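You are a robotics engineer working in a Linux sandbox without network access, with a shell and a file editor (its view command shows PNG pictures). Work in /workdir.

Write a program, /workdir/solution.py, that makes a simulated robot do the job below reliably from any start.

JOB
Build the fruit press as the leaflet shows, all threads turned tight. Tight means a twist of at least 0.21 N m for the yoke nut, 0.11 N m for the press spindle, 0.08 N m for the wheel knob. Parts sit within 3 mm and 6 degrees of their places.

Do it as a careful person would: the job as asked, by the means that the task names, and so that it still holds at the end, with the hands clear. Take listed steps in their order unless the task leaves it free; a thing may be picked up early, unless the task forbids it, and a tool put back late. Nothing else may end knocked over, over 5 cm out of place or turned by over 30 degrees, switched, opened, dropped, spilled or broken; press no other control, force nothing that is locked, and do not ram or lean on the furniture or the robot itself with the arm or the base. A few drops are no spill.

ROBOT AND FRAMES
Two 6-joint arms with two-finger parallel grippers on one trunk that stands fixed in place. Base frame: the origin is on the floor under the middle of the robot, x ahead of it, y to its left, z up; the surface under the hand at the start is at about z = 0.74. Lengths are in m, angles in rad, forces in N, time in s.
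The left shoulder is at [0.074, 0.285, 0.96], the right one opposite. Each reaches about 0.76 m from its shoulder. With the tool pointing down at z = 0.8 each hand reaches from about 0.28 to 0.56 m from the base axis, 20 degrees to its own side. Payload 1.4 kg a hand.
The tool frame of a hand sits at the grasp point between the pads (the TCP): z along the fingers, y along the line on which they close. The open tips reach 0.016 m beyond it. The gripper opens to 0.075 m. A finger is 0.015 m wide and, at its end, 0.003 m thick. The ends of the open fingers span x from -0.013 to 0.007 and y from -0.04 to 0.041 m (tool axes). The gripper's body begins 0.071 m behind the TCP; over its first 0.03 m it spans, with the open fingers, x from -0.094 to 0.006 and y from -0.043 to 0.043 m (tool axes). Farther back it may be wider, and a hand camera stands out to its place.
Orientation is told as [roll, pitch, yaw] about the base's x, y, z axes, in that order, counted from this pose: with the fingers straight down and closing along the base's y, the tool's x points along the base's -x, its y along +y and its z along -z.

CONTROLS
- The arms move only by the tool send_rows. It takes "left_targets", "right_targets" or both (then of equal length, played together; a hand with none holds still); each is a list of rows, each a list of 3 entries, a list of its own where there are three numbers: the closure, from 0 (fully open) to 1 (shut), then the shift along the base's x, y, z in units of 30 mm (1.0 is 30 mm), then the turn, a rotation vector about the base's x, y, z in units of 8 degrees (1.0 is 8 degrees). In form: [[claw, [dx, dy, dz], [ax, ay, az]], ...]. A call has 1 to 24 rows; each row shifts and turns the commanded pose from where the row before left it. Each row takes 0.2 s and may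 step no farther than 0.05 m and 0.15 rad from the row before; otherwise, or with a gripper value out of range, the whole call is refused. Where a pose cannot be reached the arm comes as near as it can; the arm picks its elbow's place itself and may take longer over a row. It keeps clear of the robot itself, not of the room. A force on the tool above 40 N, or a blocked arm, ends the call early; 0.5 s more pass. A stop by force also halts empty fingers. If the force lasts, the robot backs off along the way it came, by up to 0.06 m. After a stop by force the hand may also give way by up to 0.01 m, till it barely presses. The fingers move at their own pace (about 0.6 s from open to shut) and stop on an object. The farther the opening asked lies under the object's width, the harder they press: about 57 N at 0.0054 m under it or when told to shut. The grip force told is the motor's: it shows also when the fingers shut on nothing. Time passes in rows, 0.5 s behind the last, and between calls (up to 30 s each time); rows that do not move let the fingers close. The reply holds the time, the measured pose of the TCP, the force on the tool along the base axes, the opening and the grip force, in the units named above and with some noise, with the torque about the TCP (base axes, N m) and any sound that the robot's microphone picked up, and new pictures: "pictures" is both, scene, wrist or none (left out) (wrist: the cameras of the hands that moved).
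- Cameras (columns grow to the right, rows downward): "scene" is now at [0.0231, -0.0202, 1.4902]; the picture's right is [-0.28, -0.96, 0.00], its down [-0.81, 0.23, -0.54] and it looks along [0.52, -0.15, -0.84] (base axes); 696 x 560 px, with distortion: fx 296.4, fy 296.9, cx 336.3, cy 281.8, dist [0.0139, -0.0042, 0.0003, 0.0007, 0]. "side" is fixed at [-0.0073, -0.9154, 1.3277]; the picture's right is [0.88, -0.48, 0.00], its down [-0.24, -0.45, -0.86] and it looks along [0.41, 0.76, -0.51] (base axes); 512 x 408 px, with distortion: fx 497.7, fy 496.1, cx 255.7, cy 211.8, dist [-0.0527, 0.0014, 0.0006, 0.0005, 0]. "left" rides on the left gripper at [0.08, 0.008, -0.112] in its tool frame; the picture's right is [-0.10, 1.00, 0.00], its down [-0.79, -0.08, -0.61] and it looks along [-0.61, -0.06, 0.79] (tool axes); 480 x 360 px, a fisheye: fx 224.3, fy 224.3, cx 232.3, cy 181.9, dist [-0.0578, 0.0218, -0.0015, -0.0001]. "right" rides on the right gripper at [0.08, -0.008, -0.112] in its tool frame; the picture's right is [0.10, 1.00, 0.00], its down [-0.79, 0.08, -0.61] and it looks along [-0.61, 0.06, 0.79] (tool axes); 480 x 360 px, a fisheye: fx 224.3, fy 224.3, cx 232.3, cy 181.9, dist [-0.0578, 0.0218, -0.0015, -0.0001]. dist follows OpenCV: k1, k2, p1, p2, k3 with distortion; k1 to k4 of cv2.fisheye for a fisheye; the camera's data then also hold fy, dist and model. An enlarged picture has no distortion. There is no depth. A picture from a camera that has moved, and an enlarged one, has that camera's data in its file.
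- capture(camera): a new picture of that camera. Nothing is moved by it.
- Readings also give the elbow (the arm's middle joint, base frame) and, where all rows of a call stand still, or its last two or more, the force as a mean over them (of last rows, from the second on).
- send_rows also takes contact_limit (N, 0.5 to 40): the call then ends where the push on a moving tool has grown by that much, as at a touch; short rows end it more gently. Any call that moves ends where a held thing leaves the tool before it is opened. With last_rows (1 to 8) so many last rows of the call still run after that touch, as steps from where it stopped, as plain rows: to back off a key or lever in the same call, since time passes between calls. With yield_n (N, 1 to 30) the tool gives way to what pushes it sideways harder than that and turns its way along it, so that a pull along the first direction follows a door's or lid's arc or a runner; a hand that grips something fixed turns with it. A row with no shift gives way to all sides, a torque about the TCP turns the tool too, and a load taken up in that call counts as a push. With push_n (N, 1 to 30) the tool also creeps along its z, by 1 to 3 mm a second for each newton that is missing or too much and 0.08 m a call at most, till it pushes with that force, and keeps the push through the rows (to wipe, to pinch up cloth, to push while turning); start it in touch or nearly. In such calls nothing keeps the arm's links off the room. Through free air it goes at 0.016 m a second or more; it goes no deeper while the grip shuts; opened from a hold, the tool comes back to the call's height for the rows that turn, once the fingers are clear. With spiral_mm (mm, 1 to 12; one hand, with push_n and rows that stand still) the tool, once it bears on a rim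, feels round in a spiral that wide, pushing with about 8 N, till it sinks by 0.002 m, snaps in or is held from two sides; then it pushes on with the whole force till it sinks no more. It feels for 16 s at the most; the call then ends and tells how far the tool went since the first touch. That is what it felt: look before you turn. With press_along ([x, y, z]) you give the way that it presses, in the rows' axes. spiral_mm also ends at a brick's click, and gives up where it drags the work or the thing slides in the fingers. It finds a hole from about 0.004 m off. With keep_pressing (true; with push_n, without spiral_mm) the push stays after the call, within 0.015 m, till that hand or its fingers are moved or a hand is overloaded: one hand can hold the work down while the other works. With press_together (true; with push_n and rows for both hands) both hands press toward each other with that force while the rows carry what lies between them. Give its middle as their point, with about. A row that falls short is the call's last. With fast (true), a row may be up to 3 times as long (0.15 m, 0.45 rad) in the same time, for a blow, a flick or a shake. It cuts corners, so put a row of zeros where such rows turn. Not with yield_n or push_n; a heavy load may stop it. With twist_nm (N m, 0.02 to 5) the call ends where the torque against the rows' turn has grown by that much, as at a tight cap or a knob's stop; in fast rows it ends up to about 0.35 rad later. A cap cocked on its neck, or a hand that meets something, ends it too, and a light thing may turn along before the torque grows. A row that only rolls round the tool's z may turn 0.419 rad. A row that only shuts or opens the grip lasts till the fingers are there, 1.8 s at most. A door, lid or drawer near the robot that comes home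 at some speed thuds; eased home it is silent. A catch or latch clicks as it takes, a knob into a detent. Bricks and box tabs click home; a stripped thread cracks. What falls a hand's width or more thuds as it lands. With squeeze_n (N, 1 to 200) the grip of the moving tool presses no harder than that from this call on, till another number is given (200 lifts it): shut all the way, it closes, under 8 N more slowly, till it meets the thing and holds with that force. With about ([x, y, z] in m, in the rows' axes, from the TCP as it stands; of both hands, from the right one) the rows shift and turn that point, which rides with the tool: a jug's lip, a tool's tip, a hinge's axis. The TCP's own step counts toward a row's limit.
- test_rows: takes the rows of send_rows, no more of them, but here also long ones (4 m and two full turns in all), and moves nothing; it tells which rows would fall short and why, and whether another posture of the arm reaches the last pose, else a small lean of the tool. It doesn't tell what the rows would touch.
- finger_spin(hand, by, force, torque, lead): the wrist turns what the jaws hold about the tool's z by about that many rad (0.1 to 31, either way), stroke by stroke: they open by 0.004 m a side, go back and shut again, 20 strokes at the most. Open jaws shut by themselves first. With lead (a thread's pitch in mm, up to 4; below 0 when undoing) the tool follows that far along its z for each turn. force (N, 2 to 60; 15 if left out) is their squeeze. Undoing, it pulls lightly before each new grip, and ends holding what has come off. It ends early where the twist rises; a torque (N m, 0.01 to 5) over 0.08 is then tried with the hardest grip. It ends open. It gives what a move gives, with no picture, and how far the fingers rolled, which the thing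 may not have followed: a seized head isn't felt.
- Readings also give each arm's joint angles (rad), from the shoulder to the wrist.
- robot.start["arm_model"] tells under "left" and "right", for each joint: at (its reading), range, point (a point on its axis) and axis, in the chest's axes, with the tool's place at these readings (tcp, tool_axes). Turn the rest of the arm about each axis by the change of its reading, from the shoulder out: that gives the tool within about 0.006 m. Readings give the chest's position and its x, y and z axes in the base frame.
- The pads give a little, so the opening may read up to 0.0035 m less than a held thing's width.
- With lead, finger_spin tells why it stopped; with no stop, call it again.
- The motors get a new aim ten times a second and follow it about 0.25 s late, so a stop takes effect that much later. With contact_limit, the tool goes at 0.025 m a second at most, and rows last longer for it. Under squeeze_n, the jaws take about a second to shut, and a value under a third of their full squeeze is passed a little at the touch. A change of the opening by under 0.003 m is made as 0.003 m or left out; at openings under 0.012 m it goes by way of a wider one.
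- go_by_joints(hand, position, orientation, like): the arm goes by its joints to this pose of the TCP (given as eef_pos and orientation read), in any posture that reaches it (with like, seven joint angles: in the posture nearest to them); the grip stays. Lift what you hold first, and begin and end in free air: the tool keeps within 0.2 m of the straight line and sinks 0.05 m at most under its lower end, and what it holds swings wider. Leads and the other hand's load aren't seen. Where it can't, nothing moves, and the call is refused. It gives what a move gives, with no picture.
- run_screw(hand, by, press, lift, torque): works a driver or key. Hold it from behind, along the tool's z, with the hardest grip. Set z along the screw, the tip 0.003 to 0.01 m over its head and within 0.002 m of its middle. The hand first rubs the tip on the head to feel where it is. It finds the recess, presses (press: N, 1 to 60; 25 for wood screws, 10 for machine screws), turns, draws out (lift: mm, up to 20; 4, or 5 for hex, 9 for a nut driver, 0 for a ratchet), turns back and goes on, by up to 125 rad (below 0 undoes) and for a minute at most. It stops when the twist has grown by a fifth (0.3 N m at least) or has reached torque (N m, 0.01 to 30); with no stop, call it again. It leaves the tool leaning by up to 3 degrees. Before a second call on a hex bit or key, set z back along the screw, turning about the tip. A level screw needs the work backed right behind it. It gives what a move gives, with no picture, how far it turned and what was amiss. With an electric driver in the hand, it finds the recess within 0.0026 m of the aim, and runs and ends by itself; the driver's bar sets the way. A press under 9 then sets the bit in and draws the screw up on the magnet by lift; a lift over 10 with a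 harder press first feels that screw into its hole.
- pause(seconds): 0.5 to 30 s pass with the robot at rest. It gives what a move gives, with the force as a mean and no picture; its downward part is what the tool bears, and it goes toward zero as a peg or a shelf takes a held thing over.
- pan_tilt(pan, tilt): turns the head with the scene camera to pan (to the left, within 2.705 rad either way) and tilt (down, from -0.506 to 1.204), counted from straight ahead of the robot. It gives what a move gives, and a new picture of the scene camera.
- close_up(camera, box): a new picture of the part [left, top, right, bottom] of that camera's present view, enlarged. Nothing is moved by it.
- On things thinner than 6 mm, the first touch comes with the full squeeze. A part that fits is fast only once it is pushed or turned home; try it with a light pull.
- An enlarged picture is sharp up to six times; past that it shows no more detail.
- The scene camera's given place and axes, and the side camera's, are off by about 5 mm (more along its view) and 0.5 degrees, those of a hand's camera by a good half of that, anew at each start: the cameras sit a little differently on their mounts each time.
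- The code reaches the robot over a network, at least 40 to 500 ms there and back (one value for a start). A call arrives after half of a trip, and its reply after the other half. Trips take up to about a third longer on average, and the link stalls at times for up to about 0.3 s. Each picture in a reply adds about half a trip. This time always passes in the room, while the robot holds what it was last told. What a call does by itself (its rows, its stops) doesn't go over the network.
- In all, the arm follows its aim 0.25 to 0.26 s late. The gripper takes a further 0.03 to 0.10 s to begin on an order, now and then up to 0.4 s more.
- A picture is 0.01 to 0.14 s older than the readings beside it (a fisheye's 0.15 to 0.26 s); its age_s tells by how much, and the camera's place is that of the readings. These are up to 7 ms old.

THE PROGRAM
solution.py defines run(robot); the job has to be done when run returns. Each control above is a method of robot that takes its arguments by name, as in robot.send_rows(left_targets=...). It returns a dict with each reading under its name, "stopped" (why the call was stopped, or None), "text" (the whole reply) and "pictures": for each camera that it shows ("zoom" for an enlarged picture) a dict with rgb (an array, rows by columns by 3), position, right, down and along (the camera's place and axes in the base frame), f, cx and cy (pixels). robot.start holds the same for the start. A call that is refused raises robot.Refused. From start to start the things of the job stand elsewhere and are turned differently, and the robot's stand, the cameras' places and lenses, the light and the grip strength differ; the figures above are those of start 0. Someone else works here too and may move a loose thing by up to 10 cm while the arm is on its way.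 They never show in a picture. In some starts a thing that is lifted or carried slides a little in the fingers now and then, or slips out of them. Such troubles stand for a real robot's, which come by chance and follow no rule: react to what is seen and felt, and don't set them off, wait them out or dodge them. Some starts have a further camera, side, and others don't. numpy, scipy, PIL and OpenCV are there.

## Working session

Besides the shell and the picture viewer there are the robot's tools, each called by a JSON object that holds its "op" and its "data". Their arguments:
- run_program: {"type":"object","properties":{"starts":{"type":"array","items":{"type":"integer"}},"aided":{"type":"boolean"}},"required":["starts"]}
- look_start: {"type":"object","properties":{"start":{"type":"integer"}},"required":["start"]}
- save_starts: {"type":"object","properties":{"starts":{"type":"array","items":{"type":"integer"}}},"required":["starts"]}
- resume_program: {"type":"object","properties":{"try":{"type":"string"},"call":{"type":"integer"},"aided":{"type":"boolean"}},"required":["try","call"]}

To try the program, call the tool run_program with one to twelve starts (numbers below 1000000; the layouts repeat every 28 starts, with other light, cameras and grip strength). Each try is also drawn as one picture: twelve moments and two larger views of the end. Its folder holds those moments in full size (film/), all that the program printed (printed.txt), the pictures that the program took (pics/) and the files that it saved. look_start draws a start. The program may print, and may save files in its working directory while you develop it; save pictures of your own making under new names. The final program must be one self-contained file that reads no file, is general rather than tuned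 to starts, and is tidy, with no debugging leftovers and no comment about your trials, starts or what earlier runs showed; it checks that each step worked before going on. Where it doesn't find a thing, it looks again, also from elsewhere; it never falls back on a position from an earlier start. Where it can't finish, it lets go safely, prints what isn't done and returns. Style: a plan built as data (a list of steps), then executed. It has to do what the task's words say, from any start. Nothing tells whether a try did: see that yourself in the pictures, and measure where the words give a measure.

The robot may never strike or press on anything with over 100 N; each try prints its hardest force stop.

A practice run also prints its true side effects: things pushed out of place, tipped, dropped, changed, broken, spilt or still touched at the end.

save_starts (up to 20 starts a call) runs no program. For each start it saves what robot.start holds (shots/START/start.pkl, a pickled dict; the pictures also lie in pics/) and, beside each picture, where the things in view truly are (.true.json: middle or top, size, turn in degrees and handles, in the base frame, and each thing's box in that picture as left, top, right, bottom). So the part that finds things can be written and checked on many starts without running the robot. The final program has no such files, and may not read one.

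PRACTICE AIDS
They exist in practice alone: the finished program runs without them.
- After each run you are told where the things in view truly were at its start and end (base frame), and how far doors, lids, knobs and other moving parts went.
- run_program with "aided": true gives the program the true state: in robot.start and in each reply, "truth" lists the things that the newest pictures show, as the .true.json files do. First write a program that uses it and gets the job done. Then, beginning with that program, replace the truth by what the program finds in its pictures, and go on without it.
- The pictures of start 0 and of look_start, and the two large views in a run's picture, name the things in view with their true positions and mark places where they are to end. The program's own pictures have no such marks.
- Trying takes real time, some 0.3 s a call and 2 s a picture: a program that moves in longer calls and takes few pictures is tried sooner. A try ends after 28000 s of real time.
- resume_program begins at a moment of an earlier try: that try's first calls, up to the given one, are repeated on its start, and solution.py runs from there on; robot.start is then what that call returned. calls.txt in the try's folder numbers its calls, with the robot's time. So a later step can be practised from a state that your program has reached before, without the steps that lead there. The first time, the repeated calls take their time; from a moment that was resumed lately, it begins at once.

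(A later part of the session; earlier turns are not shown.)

```bash
cd /workdir; grep -n "class Terrain" -A48 src/f_world.py; grep -n "\.mark(" src/*.py; cat dev/ed.py; cat dev/sol_part.py; cat dev/sol_full.py; cat dev/sm.py | head -40
```

```text
94:class Terrain:
95-    """The height of whatever stands on and around the table, as seen from straight above."""
96-    CORNER, CELLS, UNIT = np.array([-0.2, -0.95]), (1200, 1800), 0.25 * MM
97-
98-    def __init__(self, floor, placed):
99-        self.heights, self.widened = floor.copy(), {}
100-        for shape, T in placed:
101-            for solid in shape.solids:
102-                corners = (apply(T, solid.skin)[:, :2] - self.CORNER) / MM
103-                low = np.maximum(corners.min(0).astype(int) - 1, 0)
104-                high = np.minimum(corners.max(0).astype(int) + 3, self.CELLS)
105-                x, y = np.meshgrid(*(self.CORNER[k] + np.arange(low[k], high[k]) * MM for k in (0, 1)), indexing='ij')
106-                patch = self.heights[low[0]:high[0], low[1]:high[1]]
107-                patch[:] = np.maximum(patch, (solid.heights(T, x, y) - TABLE_Z) / self.UNIT)
108-
109-    def above(self, points, margin):
110-        """How far the points lie above the highest thing within the margin (mm) around them."""
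111-        cell = 1 if margin <= 8 else 3 if margin <= 20 else 6
112-        if margin not in self.widened:
113-            coarse = cv2.dilate(self.heights, np.ones((cell, cell)))[::cell, ::cell]
114-            across = 2 * int(round(margin / cell)) + 1
115-            self.widened[margin] = cv2.dilate(coarse, cv2.getStructuringElement(cv2.MORPH_ELLIPSE, (across, across)))
116-        heights = self.widened[margin]
117-        index = np.clip((points[..., :2] - self.CORNER) / (cell * MM) + 0.5, 0, np.array(heights.shape) - 1).astype(int)
118-        return points[..., 2] - TABLE_Z - heights[index[..., 0], index[..., 1]] * self.UNIT
119-
120-    def clear(self, points, margin, below=None):
121-        return self.above(points, margin).min() > (margin if below is None else below) * MM
122-
123-
124-class World:
125-    """The things of the job, and the room around them."""
126-
127-    def __init__(self):
128-        self.base, self.rack, self.holder = Thing('press base', BASE), Thing('rack', RACK), Thing('holder', HOLDER)
129-        self.staves = [Thing(f'stave {k + 1}', STAVE, self.rack, slot, doubt((0.5, 2, 0), (0.5, 1, 1)), np.zeros(6))
130-                       for k, slot in enumerate(RACK_SLOTS)]
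131-        self.spindle = Thing('spindle', SPINDLE, self.holder, at(z=HOLDER_FLOOR),
132-                             doubt((0.7, 0.7, 0.4), 2), doubt((0.3, 0.3, 0), (1, 1, 45)))
133-        self.sieve, self.hoop, self.block = Thing('sieve', SIEVE), Thing('hoop', HOOP), Thing('press block', BLOCK)
134-        self.cap, self.yoke, self.wheel = Thing('thrust cap', CAP), Thing('yoke', YOKE), Thing('hand wheel', WHEEL)
135-        self.nuts, self.knob = [Thing('first nut', NUT), Thing('second nut', NUT)], Thing('knob', KNOB)
136-        self.things = [self.base, self.rack, self.sieve, self.hoop, self.block, self.yoke, self.holder, self.wheel,
137-                       self.cap, *self.nuts, self.knob, self.spindle, *self.staves]
138-        self.floor = np.zeros(Terrain.CELLS, np.int16)
139-        self.table = self.spare = None
140-
141-    def located(self, but=()):
142-        return [thing for thing in self.things if thing.located and not set(thing.stack) & set(but)]
src/c_parts.py:57:    bar.mark(4.4, around(2, at(POST_X, z=YOKE_TOP)))
src/c_parts.py:75:    foot.mark(hole, [at()])
def sub(f,a,b):
    f='/workdir/src/'+f.replace('.py','')+'.py' if '/' not in f else f
    s=open(f).read(); assert s.count(a)==1,(f,a,s.count(a)); open(f,'w').write(s.replace(a,b))
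def between(f,a,b,new):
    f='/workdir/src/'+f.replace('.py','')+'.py' if '/' not in f else f
    s=open(f).read(); assert s.count(a)==1,(f,a,s.count(a)); i=s.index(a); j=s.index(b,i+1) if b else len(s); open(f,'w').write(s[:i]+new+s[j:])
import sys
sys.path.insert(0,'/workdir/dev')
from drop import *
def run(robot):
    try:
        job,_=begin(robot); plan=make_plan(job.world)
        try:
            for step in plan[:2]: job.do(step)
        except Exception: crash()
        save("end")
    except Exception: crash()
import sys
sys.path.insert(0,'/workdir/dev')
from drop import *
import lib
real=lib.run
def traced(name):
    f=getattr(Job,name)
    def g(s,*a):
        try: return f(s,*a)
        except Exception: crash(); raise
    setattr(Job,name,g)
hook(Job,'prepare',lambda j:G.update(job=j),lambda j,r:(log('missing',[t.name for t in j.world.things if not t.located]),save('prepared')))
hook(Job,'retire',after=lambda j,r:save('end'))
traced('prepare'); traced('do')
def run(robot):
    robot=Proxy(robot); G['last']=robot.start; real(robot)
import sys,re
# compact summary of a run's log: one line per carry
for d in sys.argv[1:]:
    print('==',d); cur=None; out=[]
    for l in open(d+'/log.txt'):
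        m=re.match(r'\[(\d+)\] (.*)',l)
        if not m:
            if re.match(r'\w+[.\w]*: ',l): out.append('  !'+l.strip()[:150])
            continue
        n,t=int(m[1]),m[2]
        if t.startswith('CARRY'): cur=dict(n=n,looks=0,moves=0,put=None); out.append(f"{n} "+re.sub(r' (tilt|gaps|cost)','',t[6:].split(' to ')[0])+(' >table' if 'to table' in t else ' >home' if ('to rack' in t or 'to holder' in t) else ''))
        elif t.startswith('STATE put') and cur: cur['put']=n; cur['looks0']=cur['looks']; out[-1]+=f' put@{t.split()[4]}'
        elif t.startswith('STATE carry'): out[-1]+=f' @{t.split()[4]}'
        elif t.startswith('STATE screw') and out: out[-1]+=f' screw@{t.split()[4]}'
        elif t.startswith(' LOOK') and cur: cur['looks']+=1
        elif t.startswith('PLACED'): out[-1]+=f" calls {(cur['put'] or n)-cur['n']}+{n-(cur['put'] or n)} looks {cur['looks']} "+t[t.index('('):]
        elif t.startswith(('PULL','MISSING','FOUND','TEXT','missing','NOTE','SCREW')) and t!='missing []' and t.strip()!='TEXT None stops so far: 1': out.append(f'  {n} {t[:130]}')
    print('\n'.join(out))
```

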